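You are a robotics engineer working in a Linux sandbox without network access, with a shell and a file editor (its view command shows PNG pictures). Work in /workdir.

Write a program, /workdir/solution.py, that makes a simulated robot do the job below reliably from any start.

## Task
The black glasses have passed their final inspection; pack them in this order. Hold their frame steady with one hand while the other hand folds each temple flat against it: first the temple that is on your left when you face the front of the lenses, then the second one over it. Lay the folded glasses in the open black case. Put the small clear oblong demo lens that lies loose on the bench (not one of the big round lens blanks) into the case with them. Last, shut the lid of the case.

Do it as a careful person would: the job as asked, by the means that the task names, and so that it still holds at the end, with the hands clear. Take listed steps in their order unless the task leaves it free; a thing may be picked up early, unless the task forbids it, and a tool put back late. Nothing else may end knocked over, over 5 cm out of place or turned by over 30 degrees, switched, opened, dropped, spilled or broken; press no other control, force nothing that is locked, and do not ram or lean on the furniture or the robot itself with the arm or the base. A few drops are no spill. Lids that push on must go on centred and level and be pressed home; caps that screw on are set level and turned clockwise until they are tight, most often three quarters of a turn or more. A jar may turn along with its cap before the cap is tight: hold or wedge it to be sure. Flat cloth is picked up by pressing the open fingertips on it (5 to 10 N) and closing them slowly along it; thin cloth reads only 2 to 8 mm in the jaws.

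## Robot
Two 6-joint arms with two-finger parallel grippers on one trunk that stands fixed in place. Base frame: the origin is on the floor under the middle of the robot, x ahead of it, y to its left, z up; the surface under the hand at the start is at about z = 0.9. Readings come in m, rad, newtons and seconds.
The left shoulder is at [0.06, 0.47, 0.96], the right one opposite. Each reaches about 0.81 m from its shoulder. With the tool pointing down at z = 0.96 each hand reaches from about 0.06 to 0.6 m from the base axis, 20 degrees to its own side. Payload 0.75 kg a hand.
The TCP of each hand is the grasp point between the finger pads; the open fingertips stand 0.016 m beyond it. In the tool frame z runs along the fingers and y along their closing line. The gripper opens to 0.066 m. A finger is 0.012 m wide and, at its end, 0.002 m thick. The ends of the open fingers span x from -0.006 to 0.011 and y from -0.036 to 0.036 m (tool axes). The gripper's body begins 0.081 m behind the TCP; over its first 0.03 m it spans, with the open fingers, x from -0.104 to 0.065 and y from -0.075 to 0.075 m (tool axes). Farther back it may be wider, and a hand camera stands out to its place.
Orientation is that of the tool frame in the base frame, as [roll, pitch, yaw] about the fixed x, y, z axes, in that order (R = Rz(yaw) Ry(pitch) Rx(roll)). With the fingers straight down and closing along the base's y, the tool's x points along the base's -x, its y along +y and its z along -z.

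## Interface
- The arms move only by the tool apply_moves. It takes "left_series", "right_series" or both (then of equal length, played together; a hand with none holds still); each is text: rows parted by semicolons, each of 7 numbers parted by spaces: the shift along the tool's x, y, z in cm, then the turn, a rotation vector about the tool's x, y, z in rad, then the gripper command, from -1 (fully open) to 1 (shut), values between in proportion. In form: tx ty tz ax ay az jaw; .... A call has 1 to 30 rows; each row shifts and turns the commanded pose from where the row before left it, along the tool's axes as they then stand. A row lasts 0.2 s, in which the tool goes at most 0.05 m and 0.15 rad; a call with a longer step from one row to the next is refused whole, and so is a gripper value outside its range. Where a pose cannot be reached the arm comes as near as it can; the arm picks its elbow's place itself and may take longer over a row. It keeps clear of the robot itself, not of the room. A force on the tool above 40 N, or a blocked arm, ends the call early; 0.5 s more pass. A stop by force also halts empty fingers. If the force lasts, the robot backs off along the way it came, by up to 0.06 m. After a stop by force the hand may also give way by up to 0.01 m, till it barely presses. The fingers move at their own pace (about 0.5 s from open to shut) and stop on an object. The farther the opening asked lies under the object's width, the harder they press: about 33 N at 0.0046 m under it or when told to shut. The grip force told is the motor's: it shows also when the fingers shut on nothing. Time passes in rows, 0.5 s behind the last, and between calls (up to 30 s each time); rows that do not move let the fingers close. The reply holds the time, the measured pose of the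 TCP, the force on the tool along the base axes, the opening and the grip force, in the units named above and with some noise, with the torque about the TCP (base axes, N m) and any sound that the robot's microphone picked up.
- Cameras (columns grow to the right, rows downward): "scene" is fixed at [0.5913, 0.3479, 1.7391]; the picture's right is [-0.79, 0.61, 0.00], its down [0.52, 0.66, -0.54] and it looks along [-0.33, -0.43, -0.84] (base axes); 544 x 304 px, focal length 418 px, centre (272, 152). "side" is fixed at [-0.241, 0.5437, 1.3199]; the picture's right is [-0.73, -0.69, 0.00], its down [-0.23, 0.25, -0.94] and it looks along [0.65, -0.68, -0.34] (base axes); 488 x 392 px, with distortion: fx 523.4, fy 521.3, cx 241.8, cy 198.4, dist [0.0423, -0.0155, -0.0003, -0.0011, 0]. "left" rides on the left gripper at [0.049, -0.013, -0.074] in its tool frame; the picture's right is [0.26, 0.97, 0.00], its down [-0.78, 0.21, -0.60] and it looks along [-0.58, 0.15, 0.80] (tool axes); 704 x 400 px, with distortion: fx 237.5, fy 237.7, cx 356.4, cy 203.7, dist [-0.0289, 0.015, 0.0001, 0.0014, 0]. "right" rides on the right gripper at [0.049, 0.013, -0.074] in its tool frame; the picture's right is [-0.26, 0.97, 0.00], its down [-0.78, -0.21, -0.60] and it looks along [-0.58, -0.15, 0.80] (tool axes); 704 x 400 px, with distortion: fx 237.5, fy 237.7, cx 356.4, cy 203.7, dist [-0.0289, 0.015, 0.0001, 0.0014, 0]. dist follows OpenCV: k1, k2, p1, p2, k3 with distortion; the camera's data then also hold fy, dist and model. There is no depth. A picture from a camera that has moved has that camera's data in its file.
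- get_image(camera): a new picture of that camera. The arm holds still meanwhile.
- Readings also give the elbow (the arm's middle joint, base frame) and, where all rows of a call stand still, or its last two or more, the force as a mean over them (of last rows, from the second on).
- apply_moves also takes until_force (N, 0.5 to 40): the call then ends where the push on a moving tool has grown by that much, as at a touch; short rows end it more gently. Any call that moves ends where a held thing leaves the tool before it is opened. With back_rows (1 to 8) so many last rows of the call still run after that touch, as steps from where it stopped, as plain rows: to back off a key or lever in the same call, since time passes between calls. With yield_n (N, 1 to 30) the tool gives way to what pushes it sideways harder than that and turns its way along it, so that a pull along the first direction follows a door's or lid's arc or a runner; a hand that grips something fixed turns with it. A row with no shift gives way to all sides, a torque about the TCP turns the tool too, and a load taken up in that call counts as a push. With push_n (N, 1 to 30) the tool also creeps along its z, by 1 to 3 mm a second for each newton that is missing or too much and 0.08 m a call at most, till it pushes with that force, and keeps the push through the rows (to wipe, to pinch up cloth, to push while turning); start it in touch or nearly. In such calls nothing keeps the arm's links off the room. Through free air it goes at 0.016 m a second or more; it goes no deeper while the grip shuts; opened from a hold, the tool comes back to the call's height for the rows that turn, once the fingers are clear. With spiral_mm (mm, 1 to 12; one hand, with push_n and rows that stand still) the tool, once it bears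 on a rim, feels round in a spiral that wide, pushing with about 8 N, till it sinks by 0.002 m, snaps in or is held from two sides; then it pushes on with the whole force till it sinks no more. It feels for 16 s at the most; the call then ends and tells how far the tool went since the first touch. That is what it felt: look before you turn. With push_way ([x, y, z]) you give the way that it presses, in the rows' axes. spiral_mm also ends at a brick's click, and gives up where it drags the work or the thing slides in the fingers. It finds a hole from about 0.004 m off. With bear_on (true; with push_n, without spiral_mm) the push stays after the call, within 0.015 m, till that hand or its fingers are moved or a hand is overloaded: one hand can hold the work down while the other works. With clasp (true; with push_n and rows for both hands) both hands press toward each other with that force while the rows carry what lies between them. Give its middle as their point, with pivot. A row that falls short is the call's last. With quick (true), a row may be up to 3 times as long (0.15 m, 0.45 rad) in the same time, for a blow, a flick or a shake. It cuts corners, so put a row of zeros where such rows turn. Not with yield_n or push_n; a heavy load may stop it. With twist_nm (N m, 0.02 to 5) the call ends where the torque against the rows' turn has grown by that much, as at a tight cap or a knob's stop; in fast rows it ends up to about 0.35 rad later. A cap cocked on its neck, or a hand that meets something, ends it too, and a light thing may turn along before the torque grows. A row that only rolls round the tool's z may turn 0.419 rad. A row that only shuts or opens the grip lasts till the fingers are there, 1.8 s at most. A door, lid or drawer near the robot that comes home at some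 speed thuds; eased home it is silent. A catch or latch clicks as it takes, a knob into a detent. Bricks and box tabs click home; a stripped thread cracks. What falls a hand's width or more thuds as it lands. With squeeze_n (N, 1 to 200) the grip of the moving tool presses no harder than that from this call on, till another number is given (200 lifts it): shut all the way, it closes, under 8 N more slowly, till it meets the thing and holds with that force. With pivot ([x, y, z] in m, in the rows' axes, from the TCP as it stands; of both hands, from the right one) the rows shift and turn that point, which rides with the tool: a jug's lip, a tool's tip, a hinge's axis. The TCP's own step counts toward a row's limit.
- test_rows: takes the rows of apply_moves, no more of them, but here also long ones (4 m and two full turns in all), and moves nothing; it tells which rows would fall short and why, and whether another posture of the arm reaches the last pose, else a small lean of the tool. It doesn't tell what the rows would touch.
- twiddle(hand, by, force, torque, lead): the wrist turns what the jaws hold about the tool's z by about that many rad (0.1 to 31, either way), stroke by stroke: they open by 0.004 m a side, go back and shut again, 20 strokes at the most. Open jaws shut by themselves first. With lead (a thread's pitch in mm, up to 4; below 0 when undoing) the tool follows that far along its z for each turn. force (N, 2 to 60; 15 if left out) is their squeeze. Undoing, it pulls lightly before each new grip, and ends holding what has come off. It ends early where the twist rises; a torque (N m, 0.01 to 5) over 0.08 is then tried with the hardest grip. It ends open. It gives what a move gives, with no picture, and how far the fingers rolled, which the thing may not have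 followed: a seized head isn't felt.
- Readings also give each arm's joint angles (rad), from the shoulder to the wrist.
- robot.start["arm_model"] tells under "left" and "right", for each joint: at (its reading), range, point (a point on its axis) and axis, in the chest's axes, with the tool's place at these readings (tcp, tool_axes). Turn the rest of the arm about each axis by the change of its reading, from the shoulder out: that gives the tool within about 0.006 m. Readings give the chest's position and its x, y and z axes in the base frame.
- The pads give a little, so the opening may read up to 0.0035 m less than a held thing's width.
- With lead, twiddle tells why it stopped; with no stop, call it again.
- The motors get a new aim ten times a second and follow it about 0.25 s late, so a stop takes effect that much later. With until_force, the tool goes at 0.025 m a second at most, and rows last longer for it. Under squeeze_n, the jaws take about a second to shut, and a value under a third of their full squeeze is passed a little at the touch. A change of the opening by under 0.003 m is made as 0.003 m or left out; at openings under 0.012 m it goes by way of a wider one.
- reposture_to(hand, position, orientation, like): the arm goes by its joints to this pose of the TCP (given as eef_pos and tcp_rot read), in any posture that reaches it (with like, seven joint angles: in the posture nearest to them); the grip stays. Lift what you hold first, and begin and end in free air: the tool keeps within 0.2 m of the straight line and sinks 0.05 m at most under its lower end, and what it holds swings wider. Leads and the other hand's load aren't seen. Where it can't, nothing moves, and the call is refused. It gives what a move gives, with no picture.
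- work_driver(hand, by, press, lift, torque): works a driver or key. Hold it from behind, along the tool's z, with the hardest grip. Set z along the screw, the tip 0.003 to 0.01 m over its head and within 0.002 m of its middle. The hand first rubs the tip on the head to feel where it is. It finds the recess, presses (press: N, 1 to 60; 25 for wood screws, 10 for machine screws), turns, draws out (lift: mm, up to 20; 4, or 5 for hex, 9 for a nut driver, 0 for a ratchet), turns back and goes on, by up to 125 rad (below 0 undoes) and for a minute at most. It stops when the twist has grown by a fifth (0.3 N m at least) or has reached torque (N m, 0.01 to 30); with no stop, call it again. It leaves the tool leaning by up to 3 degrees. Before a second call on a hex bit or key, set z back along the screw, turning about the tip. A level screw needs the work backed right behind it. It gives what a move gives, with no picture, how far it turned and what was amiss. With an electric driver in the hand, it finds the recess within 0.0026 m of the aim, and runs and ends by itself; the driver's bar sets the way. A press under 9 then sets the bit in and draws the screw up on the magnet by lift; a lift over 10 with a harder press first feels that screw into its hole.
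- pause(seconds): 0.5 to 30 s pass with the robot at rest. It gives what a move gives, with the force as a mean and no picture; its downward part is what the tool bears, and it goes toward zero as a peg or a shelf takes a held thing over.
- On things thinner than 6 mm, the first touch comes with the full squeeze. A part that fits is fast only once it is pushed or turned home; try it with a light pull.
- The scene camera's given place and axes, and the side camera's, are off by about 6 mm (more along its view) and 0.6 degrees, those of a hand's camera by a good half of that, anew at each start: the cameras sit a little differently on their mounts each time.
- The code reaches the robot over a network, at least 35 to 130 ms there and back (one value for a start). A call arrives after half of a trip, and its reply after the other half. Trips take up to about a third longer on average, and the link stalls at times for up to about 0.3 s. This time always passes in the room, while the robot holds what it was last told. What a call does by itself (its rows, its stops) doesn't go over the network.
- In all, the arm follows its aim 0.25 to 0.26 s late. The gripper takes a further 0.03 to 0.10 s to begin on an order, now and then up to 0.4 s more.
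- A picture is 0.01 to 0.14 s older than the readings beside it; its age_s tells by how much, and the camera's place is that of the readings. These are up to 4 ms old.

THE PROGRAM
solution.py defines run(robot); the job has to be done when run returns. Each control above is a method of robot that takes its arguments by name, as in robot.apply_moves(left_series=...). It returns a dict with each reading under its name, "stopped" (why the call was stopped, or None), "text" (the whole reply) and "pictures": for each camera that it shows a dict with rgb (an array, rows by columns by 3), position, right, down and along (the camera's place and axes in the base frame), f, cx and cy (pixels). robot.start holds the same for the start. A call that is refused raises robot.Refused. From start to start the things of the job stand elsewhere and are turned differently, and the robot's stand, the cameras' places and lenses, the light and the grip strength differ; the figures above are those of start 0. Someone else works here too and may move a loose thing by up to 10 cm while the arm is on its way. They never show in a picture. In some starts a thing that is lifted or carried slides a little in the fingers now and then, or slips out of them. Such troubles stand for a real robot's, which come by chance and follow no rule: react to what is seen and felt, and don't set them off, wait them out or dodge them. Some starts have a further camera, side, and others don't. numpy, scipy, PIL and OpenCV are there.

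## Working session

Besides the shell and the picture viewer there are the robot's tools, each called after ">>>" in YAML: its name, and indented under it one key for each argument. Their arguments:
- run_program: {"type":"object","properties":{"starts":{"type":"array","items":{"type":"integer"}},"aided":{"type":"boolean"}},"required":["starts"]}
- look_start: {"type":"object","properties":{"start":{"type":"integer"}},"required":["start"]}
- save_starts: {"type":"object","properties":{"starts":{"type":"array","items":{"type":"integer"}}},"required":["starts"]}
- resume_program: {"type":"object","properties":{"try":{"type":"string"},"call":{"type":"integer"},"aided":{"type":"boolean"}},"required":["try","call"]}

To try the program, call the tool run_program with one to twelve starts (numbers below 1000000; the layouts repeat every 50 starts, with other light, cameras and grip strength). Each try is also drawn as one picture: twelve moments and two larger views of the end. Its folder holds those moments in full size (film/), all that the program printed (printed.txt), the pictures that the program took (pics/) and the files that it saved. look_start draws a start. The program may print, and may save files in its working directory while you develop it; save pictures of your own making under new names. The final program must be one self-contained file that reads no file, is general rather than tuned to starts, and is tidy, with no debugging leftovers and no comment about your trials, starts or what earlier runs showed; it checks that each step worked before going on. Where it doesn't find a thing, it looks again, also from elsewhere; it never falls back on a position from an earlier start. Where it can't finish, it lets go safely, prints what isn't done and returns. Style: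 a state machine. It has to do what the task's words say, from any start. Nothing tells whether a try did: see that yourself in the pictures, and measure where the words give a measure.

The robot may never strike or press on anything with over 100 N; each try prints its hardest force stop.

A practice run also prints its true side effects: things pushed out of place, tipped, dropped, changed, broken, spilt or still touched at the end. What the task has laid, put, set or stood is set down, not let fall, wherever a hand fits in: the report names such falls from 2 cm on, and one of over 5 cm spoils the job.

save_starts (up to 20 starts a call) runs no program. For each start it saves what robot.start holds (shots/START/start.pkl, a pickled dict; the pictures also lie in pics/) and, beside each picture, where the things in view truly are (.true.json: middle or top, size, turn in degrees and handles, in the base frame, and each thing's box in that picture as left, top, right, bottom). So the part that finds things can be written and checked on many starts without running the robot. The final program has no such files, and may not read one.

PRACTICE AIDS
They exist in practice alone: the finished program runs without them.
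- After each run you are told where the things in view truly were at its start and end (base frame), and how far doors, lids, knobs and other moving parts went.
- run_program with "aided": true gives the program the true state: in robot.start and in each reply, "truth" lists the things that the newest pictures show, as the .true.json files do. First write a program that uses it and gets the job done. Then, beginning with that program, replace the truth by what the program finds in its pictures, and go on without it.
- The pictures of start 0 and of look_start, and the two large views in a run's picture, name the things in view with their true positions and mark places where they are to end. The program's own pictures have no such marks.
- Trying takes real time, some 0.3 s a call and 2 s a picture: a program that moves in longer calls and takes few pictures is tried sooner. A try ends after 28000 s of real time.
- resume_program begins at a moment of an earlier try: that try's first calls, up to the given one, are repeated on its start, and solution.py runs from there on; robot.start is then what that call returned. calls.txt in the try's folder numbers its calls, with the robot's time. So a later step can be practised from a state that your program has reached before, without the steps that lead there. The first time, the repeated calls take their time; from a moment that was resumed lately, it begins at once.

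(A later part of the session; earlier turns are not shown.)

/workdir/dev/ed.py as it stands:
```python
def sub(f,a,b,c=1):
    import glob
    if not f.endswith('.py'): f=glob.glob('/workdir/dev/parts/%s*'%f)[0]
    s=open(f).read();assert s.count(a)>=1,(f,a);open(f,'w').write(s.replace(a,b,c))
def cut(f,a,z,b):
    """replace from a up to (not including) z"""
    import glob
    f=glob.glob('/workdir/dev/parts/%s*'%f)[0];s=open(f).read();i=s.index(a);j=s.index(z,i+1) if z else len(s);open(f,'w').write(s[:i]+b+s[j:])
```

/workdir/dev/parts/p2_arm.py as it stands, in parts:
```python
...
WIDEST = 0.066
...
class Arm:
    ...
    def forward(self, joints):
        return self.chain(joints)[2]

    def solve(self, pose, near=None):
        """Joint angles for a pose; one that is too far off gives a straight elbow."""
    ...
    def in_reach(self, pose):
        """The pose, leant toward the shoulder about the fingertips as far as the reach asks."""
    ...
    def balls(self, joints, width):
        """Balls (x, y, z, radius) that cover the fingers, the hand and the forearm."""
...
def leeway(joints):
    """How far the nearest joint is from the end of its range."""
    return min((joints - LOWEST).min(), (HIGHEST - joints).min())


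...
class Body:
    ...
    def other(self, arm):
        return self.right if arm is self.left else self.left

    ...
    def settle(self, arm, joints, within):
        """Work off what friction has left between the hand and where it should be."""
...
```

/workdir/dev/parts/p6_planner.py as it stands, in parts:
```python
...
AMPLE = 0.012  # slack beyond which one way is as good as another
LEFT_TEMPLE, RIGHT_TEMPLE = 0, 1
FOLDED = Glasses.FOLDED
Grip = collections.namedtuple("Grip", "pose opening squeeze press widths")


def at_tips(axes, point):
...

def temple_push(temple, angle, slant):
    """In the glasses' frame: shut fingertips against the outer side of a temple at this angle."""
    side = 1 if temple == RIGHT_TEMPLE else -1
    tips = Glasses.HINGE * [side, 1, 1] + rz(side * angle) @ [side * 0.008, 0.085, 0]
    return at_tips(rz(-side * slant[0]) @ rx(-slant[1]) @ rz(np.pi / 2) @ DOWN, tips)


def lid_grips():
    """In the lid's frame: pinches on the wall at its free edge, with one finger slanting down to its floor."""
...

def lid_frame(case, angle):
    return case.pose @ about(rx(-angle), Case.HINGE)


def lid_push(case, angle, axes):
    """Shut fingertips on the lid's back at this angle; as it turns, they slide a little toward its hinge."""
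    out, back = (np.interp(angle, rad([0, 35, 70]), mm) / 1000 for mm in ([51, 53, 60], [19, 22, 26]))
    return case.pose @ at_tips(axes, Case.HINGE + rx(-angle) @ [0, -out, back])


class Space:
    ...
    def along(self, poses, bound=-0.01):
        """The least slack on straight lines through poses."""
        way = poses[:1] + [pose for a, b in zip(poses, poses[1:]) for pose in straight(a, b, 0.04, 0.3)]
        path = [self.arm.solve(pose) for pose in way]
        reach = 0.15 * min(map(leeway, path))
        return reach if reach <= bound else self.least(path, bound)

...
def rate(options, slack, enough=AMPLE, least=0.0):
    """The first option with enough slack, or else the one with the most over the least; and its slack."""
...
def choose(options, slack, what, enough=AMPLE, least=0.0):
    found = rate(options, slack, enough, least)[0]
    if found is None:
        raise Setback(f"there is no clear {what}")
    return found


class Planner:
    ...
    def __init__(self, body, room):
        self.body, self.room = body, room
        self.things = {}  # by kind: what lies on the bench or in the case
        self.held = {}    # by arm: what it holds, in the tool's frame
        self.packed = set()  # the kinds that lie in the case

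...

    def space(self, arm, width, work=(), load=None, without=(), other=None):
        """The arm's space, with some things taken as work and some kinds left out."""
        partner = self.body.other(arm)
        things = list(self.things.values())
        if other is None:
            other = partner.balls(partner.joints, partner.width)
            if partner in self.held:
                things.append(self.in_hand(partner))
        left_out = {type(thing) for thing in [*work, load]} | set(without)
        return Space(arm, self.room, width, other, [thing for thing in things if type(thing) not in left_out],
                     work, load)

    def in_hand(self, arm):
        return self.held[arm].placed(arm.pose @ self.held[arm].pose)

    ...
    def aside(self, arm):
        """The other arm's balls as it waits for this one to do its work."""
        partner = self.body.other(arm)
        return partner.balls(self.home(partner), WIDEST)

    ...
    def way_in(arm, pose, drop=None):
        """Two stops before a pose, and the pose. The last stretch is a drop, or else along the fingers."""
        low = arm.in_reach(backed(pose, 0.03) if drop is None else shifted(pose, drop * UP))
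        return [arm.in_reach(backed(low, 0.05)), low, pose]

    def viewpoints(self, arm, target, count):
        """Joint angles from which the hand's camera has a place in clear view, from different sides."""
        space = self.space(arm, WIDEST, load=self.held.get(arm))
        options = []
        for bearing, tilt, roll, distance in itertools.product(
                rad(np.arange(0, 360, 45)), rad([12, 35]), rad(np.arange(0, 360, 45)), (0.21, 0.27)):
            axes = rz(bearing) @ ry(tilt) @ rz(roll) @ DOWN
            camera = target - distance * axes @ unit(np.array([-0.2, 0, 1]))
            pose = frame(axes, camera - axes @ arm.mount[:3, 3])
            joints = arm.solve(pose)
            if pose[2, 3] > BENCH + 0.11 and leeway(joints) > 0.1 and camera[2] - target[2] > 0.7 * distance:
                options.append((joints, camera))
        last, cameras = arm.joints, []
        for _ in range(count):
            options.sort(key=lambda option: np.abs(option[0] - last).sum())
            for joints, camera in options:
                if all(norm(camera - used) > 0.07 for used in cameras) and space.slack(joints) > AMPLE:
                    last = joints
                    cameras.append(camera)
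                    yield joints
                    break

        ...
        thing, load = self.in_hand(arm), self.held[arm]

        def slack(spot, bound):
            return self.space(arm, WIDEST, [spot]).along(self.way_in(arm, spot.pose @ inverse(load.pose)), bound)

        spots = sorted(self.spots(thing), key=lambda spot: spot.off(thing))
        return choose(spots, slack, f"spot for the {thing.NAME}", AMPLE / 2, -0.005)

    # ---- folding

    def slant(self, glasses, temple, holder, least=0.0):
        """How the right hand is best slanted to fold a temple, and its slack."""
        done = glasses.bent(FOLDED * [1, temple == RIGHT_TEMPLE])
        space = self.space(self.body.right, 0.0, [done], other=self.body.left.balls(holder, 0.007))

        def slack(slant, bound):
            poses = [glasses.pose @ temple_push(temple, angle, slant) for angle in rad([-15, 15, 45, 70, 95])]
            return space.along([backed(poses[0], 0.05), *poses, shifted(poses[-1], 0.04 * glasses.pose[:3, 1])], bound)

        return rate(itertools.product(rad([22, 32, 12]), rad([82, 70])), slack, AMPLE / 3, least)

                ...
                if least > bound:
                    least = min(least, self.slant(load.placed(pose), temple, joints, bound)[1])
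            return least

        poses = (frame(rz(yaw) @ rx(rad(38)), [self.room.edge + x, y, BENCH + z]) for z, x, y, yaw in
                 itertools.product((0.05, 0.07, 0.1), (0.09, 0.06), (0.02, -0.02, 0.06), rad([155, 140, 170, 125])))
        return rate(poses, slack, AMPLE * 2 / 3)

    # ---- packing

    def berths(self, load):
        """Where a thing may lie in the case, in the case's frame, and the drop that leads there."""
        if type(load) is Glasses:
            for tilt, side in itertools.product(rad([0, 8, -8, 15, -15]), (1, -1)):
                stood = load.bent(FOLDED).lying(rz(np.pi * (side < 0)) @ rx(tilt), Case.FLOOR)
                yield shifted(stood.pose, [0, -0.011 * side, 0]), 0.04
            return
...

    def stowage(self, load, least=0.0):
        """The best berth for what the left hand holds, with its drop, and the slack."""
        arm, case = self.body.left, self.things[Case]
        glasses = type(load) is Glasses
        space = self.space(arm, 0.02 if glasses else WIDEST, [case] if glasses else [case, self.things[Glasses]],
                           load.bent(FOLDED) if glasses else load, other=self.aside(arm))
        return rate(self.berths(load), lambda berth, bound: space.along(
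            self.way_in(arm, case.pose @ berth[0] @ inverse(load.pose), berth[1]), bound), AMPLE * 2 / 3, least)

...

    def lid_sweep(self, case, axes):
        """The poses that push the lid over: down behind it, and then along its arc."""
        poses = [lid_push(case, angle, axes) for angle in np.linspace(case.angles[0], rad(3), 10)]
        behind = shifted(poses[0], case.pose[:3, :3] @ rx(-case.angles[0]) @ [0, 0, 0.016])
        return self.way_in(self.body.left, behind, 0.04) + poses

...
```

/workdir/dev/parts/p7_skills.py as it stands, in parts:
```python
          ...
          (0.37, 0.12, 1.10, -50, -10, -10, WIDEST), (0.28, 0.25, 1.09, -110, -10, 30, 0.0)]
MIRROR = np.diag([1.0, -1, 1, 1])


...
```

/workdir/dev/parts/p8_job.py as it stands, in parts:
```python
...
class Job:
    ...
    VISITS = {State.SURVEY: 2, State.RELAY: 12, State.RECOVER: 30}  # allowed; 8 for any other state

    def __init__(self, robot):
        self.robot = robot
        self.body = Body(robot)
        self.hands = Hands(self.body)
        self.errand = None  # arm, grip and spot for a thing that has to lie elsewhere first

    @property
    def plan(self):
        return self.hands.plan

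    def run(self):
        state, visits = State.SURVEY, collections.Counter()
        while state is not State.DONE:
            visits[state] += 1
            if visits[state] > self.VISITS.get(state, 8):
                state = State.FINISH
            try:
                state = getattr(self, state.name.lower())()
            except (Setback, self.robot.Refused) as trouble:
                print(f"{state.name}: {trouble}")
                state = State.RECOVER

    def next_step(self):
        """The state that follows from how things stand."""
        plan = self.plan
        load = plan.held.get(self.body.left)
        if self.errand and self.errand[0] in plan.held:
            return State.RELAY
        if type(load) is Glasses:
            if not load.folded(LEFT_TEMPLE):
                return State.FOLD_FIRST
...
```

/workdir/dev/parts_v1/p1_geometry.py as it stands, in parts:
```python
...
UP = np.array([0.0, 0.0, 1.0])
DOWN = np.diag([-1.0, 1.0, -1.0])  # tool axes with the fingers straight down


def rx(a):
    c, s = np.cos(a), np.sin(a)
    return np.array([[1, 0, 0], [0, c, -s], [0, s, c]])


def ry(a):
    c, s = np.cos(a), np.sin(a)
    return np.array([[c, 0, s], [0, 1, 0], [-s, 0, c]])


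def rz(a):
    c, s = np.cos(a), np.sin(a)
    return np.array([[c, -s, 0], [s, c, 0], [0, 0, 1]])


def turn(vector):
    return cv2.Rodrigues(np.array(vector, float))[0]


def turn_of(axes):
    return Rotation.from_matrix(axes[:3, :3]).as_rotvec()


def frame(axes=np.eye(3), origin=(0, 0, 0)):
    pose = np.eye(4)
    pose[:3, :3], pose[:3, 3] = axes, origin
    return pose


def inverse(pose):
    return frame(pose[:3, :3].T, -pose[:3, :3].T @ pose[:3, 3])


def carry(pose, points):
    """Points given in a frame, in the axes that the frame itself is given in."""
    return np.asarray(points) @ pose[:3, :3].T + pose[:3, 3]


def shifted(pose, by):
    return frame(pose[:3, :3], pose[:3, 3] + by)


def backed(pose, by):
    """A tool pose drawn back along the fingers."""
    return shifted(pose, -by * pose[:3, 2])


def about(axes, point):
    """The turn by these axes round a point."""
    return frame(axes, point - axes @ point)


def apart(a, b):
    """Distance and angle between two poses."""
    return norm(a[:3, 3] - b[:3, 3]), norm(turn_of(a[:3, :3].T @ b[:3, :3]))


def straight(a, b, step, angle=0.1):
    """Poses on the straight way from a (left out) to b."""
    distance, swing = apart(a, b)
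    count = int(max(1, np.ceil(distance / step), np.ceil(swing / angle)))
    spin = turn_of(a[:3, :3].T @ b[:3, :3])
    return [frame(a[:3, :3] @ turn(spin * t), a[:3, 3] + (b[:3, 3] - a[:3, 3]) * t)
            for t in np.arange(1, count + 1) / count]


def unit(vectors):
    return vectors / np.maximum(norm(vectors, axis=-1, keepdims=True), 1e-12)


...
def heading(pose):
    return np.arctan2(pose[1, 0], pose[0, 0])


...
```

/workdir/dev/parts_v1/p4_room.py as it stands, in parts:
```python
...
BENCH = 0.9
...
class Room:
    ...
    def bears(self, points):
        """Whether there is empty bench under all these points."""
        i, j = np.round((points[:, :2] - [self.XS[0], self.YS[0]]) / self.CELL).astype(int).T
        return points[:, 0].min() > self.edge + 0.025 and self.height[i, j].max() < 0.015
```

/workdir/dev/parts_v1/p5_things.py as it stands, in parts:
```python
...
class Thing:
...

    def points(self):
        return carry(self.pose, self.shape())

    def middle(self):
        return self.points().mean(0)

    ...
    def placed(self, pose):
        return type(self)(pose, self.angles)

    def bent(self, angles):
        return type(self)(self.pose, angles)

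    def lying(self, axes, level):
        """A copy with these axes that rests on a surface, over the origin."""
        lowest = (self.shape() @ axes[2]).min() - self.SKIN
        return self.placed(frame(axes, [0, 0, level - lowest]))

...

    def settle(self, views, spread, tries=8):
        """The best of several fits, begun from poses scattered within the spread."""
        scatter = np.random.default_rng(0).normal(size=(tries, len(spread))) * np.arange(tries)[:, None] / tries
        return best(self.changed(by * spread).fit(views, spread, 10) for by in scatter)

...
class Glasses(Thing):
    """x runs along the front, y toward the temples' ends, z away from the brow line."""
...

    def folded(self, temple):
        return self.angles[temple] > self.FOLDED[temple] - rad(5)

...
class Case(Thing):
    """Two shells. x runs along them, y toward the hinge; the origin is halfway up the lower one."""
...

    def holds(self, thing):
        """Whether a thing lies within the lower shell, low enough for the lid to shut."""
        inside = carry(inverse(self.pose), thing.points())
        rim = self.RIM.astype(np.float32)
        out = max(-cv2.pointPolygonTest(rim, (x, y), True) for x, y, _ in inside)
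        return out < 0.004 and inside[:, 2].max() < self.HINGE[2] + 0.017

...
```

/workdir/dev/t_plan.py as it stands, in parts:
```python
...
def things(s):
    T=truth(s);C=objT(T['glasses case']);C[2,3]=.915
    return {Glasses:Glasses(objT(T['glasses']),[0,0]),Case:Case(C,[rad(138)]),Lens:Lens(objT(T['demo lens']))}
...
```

```bash
cd /workdir/dev; cat > /tmp/e.py <<'E'
import sys;sys.path.insert(0,'/workdir/dev')
from ed import *
# geometry
cut('p1','def straight(','def unit(','''def between(a, b, share):
    """The pose that lies some share of the way from a to b."""
    spin = turn_of(a[:3, :3].T @ b[:3, :3])
    return frame(a[:3, :3] @ turn(spin * share), a[:3, 3] + (b[:3, 3] - a[:3, 3]) * share)


def straight(a, b, step, angle=0.1):
    """Poses on the straight way from a (left out) to b."""
    distance, swing = apart(a, b)
    count = int(max(1, np.ceil(distance / step), np.ceil(swing / angle)))
    return [between(a, b, share) for share in np.arange(1, count + 1) / count]


''')
sub('p1','''DOWN = np.diag([-1.0, 1.0, -1.0])  # tool axes with the fingers straight down
''','''DOWN = np.diag([-1.0, 1.0, -1.0])  # tool axes with the fingers straight down
MIRROR = np.diag([1.0, -1, 1, 1])  # from the robot's left side to its right
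''')
sub('p7','''MIRROR = np.diag([1.0, -1, 1, 1])
''','')
# things
sub('p5','''    def holds(self, thing):''','''    @property
    def tipped(self):
        return self.pose[2, 2] < np.cos(rad(15))

    def standing(self, angle, shift=0.0):
        """The case rolled onto its bottom and shifted along its y, with the lid at an angle."""
        heel = np.array([0, 0.028, self.FLOOR])
        stood = self.bent([0.0]).lying(rz(heading(self.pose)), BENCH).pose
        by = carry(self.pose, heel) - carry(stood, heel - [0, shift, 0])
        return Case(shifted(stood, by * [1, 1, 0]), [angle])

    def lid_frames(self, goal, count):
        """The frames of the lid on its way to where it is on another case."""
        return [between(self.pose, goal.pose, share) @ about(rx(-angle), self.HINGE) for share, angle in
                zip(np.linspace(0, 1, count), np.linspace(self.angles[0], goal.angles[0], count))]

    def holds(self, thing):''')
sub('p5','''        scatter = np.random.default_rng(0).normal(size=(tries, len(spread))) * np.arange(tries)[:, None] / tries
''','''        scatter = np.random.default_rng(0).normal(size=(tries, len(spread))) * np.sign(np.arange(tries))[:, None]
''')
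sub('p5','def settle(self, views, spread, tries=8):','def settle(self, views, spread, tries):')
# planner
cut('p6','def lid_frame(case, angle):','def lid_push(','')
sub('p6','''Grip = collections.namedtuple("Grip", "pose opening squeeze press widths")
''','''Grip = collections.namedtuple("Grip", "pose opening squeeze press widths")
Errand = collections.namedtuple("Errand", "arm grip spot")  # with a spot, the thing is only to be moved there
''')
sub('p6','''def temple_push(''','''def grips_on(thing, any_way=False):
    return (frame_grips if type(thing) is Glasses else lens_grips)(any_way)


def temple_push(''')
cut('p6','''        self.packed = set()  # the kinds that lie in the case''','    def space(self','''        self.packed = {}  # by kind: what lies in the case, in the case's frame
        self.attempts = collections.Counter()  # by arm and pose: what has been tried in vain

    def note(self, thing):
        """Take a new measurement; what lies in the case goes with it."""
        self.things[type(thing)] = thing
        if type(thing) is Case:
            self.things.update({kind: inside.placed(thing.pose @ inside.pose) for kind, inside in self.packed.items()})

    def note_packed(self, thing):
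        self.note(thing)
        self.packed[type(thing)] = thing.placed(inverse(self.things[Case].pose) @ thing.pose)

    def handicap(self, arm, pose, more=0):
        """The slack that counts against a grip or a berth for the attempts made with it."""
        key = arm, pose.round(3).tobytes()
        self.attempts[key] += more
        return 0.005 * self.attempts[key]

''')
cut('p6','    def viewpoints(','    # ---- folding','''    def viewpoints(self, arm, points, count):
        """Joint angles from which the hand's camera has these points in clear view, from different sides."""
        space = self.space(arm, WIDEST, load=self.held.get(arm))
        target, options = points.mean(0), []
        for bearing, tilt, roll, distance in itertools.product(
                rad(np.arange(0, 360, 45)), rad([12, 35]), rad(np.arange(0, 360, 45)), (0.2, 0.26)):
            axes = rz(bearing) @ ry(tilt) @ rz(roll) @ DOWN
            camera = target - distance * axes @ unit(np.array([-0.24, 0, 1]))
            pose = frame(axes, camera - axes @ arm.mount[:3, 3])
            joints = arm.solve(pose)
            if pose[2, 3] > BENCH + 0.11 and leeway(joints) > 0.1 and camera[2] - target[2] > 0.7 * distance:
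                _, down, ahead = carry(inverse(pose @ arm.mount), points).T
                hidden = np.mean(np.abs(down / ahead + 0.5) > 0.33)  # out of the strip above the fingers
                options.append((joints, camera, hidden))
        last, cameras = arm.joints, []
        for _ in range(count):
            options.sort(key=lambda option: np.abs(option[0] - last).sum() + 6 * option[2])
            for joints, camera, _ in options:
                if all(norm(camera - used) > 0.08 for used in cameras) and space.slack(joints) > AMPLE:
                    last = joints
                    cameras.append(camera)
                    yield joints
                    break

    # ---- taking things up and passing them on

    def grip_slack(self, arm, thing, grip, bound):
        way = self.way_in(arm, thing.pose @ grip.pose)
        if min(leeway(arm.solve(pose)) for pose in way) < 0:
            return -1.0
        space = self.space(arm, grip.opening, [thing], other=self.aside(arm))
        return space.along(way, bound) - self.handicap(arm, grip.pose)

    def useful_grips(self, arm, thing, stow=True):
        """The grips in which a hand could have a thing folded and then stow it, each with its slack."""
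        rated = []
        for grip in grips_on(thing):
            load = thing.placed(inverse(grip.pose))
            slack = self.stowage(arm, load)[1] if stow else AMPLE
            if slack > 0 and not thing.ready:
                slack = min(slack, self.station(arm, load)[1])
            if slack > 0:
                rated.append((grip, slack))
        return rated

    def fetch(self, arm, thing, grips, least=0.0):
        """The errand that takes a thing with the best of these rated grips, and its slack."""
        rated, slack = rate(grips, lambda rated, bound: rated[1] if rated[1] <= bound else min(
            rated[1], self.grip_slack(arm, thing, rated[0], bound)), AMPLE * 2 / 3, least)
        return rated and Errand(arm, rated[0], None), slack

    def spots(self, thing):
        """Free places for a thing between the arms."""
        others = cKDTree(np.vstack([[[9.0, 9.0]]] + [other.points()[:, :2] for other in self.things.values()
                                                     if type(other) is not type(thing)]))
        shape = thing.lying(np.eye(3), BENCH)
        for x, y, yaw in itertools.product(self.room.edge + np.arange(0.04, 0.24, 0.02),
                                           np.arange(-0.2, 0.21, 0.02), rad(np.arange(0, 360, 20))):
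            spot = shape.placed(frame(rz(yaw), [x, y, 0]) @ shape.pose)
            points = spot.points()[::2]
            if self.room.bears(points) and others.query(points[:, :2])[0].min() > 0.025:
                yield spot

    def relay(self, packer, thing, grips):
        """The errand that moves a thing to where an arm can use one of these rated grips, and its slack."""
        def bother(spot):
            stretch = max(norm(spot.pose[:3, 3] - arm.shoulder) for arm in self.body.arms)
            inside = min(spot.points()[:, 0].min() - self.room.edge, 0.05)
            return stretch - inside + 0.01 * apart(spot.pose, thing.pose)[1]

        takes = [(arm, grip, self.grip_slack(arm, thing, grip, 0.0))
                 for arm in (self.body.other(packer), packer) for grip in grips_on(thing, any_way=True)]
        takes = [take for take in takes if take[2] > 0]
        if not (takes and grips):
            return None, -1.0
        most = min(max(take[2] for take in takes), max(rated[1] for rated in grips))
        errand, least = None, 0.0
        for spot in sorted(self.spots(thing), key=bother):
            then = self.fetch(packer, spot, grips, least)[1]
            if then > least:
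                take, slack = rate(takes, lambda take, bound: take[2] if take[2] <= bound else min(
                    take[2], then, self.grip_slack(take[0], spot, take[1], bound)), min(then, most), least)
                if slack > least:
                    errand, least = Errand(*take[:2], spot), slack
                if least >= most - 0.002:
                    break
        return errand, least

    def errand(self, thing):
        """How to take a thing: to pack it at once, or else to move it, or else to have it folded first."""
        def errands():
            grips = {}
            for arm in self.body.arms:
                grips[arm] = self.useful_grips(arm, thing)
                yield self.fetch(arm, thing, grips[arm])
            for arm in self.body.arms:
                yield self.relay(arm, thing, grips[arm])
            for arm in () if thing.ready else self.body.arms:
                yield self.fetch(arm, thing, self.useful_grips(arm, thing, stow=False))

        return choose(errands(), lambda rated, bound: rated[1], f"way to take the {thing.NAME}", AMPLE / 2)[0]

    def free_spot(self, arm):
        """A near spot where an arm can set its load down."""
        thing, load = self.in_hand(arm), self.held[arm]

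        def slack(spot, bound):
            return self.space(arm, WIDEST, [spot]).along(self.way_in(arm, spot.pose @ inverse(load.pose)), bound)

        spots = sorted(self.spots(thing), key=lambda spot: norm(spot.middle() - thing.middle()))
        return choose(spots, slack, f"spot for the {thing.NAME}", AMPLE / 2, -0.005)

''')
cut('p6','    def slant(','    # ---- packing','''    def slant(self, holder, joints, load, temple, least=0.0):
        """How the free hand is best slanted to fold a temple of what the other holds, and its slack."""
        pose = holder.forward(joints) @ load.pose
        done = Glasses(pose, FOLDED * [1, temple == RIGHT_TEMPLE])
        space = self.space(self.body.other(holder), 0.0, [done], other=holder.balls(joints, 0.007))

        def slack(slant, bound):
            poses = [pose @ temple_push(temple, angle, slant) for angle in rad([-15, 15, 45, 70, 95])]
            return space.along([backed(poses[0], 0.05), *poses, shifted(poses[-1], 0.04 * pose[:3, 1])], bound)

        return rate(itertools.product(rad([22, 32, 12]), rad([82, 70])), slack, AMPLE / 3, least)

    def station(self, holder, load):
        """The joint angles at which an arm best holds the glasses up for the other one, and the slack."""
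        space = self.space(holder, 0.007, load=load, other=self.aside(holder))
        side = np.sign(holder.shoulder[1])

        def slack(joints, bound):
            least = space.least([joints])
            for temple in (LEFT_TEMPLE, RIGHT_TEMPLE):
                if least > bound:
                    least = min(least, self.slant(holder, joints, load, temple, bound)[1])
            return least

        poses = (frame(rz(np.pi / 2 + side * yaw) @ rx(rad(38)), [self.room.edge + x, side * y, BENCH + z])
                 for z, x, y, yaw in itertools.product((0.05, 0.07, 0.1, 0.13), (0.09, 0.06), (0.02, -0.02, 0.06),
                                                       rad([65, 50, 80, 35])))
        return rate((holder.solve(pose @ inverse(load.pose)) for pose in poses), slack, AMPLE * 2 / 3)

''')
cut('p6','    def stowage(','    def lid_sweep(','''    def stowage(self, arm, load, least=0.0):
        """The best berth for what an arm holds, with its drop, and the slack."""
        case = self.things[Case]
        glasses = type(load) is Glasses
        space = self.space(arm, 0.02 if glasses else WIDEST, [case] if glasses else [case, self.things[Glasses]],
                           load.bent(FOLDED) if glasses else load, without=self.packed, other=self.aside(arm))

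        def slack(berth, bound):
            way = self.way_in(arm, case.pose @ berth[0] @ inverse(load.pose), berth[1])
            return space.along(way, bound) - self.handicap(arm, berth[0])

        return rate(self.berths(load), slack, AMPLE * 2 / 3, least)

    # ---- the lid

    def lid_turn(self, angles):
        """A grip on the lid that turns it to the first of these angles that can be reached, if there is one.

        With it come that angle, and how far the case has to be drawn back meanwhile to stay within reach.
        """
        arm, case = self.body.left, self.things[Case]
        space = self.space(arm, 0.034, [case], without=self.packed, other=self.aside(arm))
        for (angle, shift), least in itertools.product(angles, (0.004,)):
            frames = case.lid_frames(case.standing(angle, shift), 5)

            def slack(grip, bound):
                poses = [lid @ grip.pose for lid in frames]
                way = self.way_in(arm, poses[0]) + poses[1:] + [arm.in_reach(backed(poses[-1], 0.045))]
                return space.along(way, bound) - self.handicap(arm, grip.pose)

            grip = rate(lid_grips(), slack, least=least)[0]
            if grip is not None:
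                return grip, angle, shift
        return None

''')
sub('p5','''    def points(self):
        return carry''','''    @property
    def ready(self):
        """Whether it can go into the case as it is."""
        return True

    def points(self):
        return carry''')
sub('p5','''    def folded(self, temple):''','''    @property
    def ready(self):
        return self.folded(0) and self.folded(1)

    def folded(self, temple):''')
E
python3 /tmp/e.py; grep -n "lid_frame\b\|packed\|look_round\|body.left\|body.right" parts/p7* parts/p8*
```

```text
parts/p7_skills.py:66:    def look_round(self, arm, place, count):
parts/p7_skills.py:75:        self.plan.packed.discard(type(thing))
parts/p7_skills.py:96:        views = self.look_round(arm, self.plan.things[kind].middle(), 2)
parts/p7_skills.py:108:            arm = self.body.left if place[1] > -0.02 else self.body.right
parts/p7_skills.py:111:            views = self.look_round(arm, place, 3)
parts/p7_skills.py:117:                    self.plan.packed.add(kind)
parts/p7_skills.py:200:        arm, plan = self.body.left, self.plan
parts/p7_skills.py:204:        plan.packed.add(kind)
parts/p7_skills.py:206:    def check_packed(self):
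parts/p7_skills.py:209:        views = self.inspect(self.body.left, Case)
parts/p7_skills.py:210:        for kind in list(plan.packed):
parts/p7_skills.py:221:        holder = self.body.left
parts/p7_skills.py:231:        holder, arm = body.left, body.right
parts/p7_skills.py:268:        views = self.look_round(self.body.left, case.pose[:3, 3] + 0.02 * UP, 3)
parts/p7_skills.py:277:        arm, plan = self.body.left, self.plan
parts/p7_skills.py:282:            return lid_frame(case, case.angles[0] if angle is None else angle) @ grip.pose
parts/p7_skills.py:298:        arm, plan = self.body.left, self.plan
parts/p8_job.py:51:        load = plan.held.get(self.body.left)
parts/p8_job.py:58:        if Glasses not in plan.packed:
parts/p8_job.py:60:        if Lens not in plan.packed:
parts/p8_job.py:81:        self.hands.pick(self.body.left, kind, rated[0])
parts/p8_job.py:99:        holder = self.body.left
parts/p8_job.py:105:            self.hands.park(self.body.right)
parts/p8_job.py:118:        arm = self.body.left
parts/p8_job.py:119:        self.hands.park(self.body.right)
parts/p8_job.py:126:        self.hands.check_packed()
parts/p8_job.py:164:        print("Not done: " + ", ".join(undone) + "." if undone else "The glasses and the lens are packed.")
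parts/p8_job.py:168:        packed = self.plan.packed if self.plan else ()
parts/p8_job.py:170:        steps = {"folding and packing the glasses": Glasses in packed, "packing the demo lens": Lens in packed,
```

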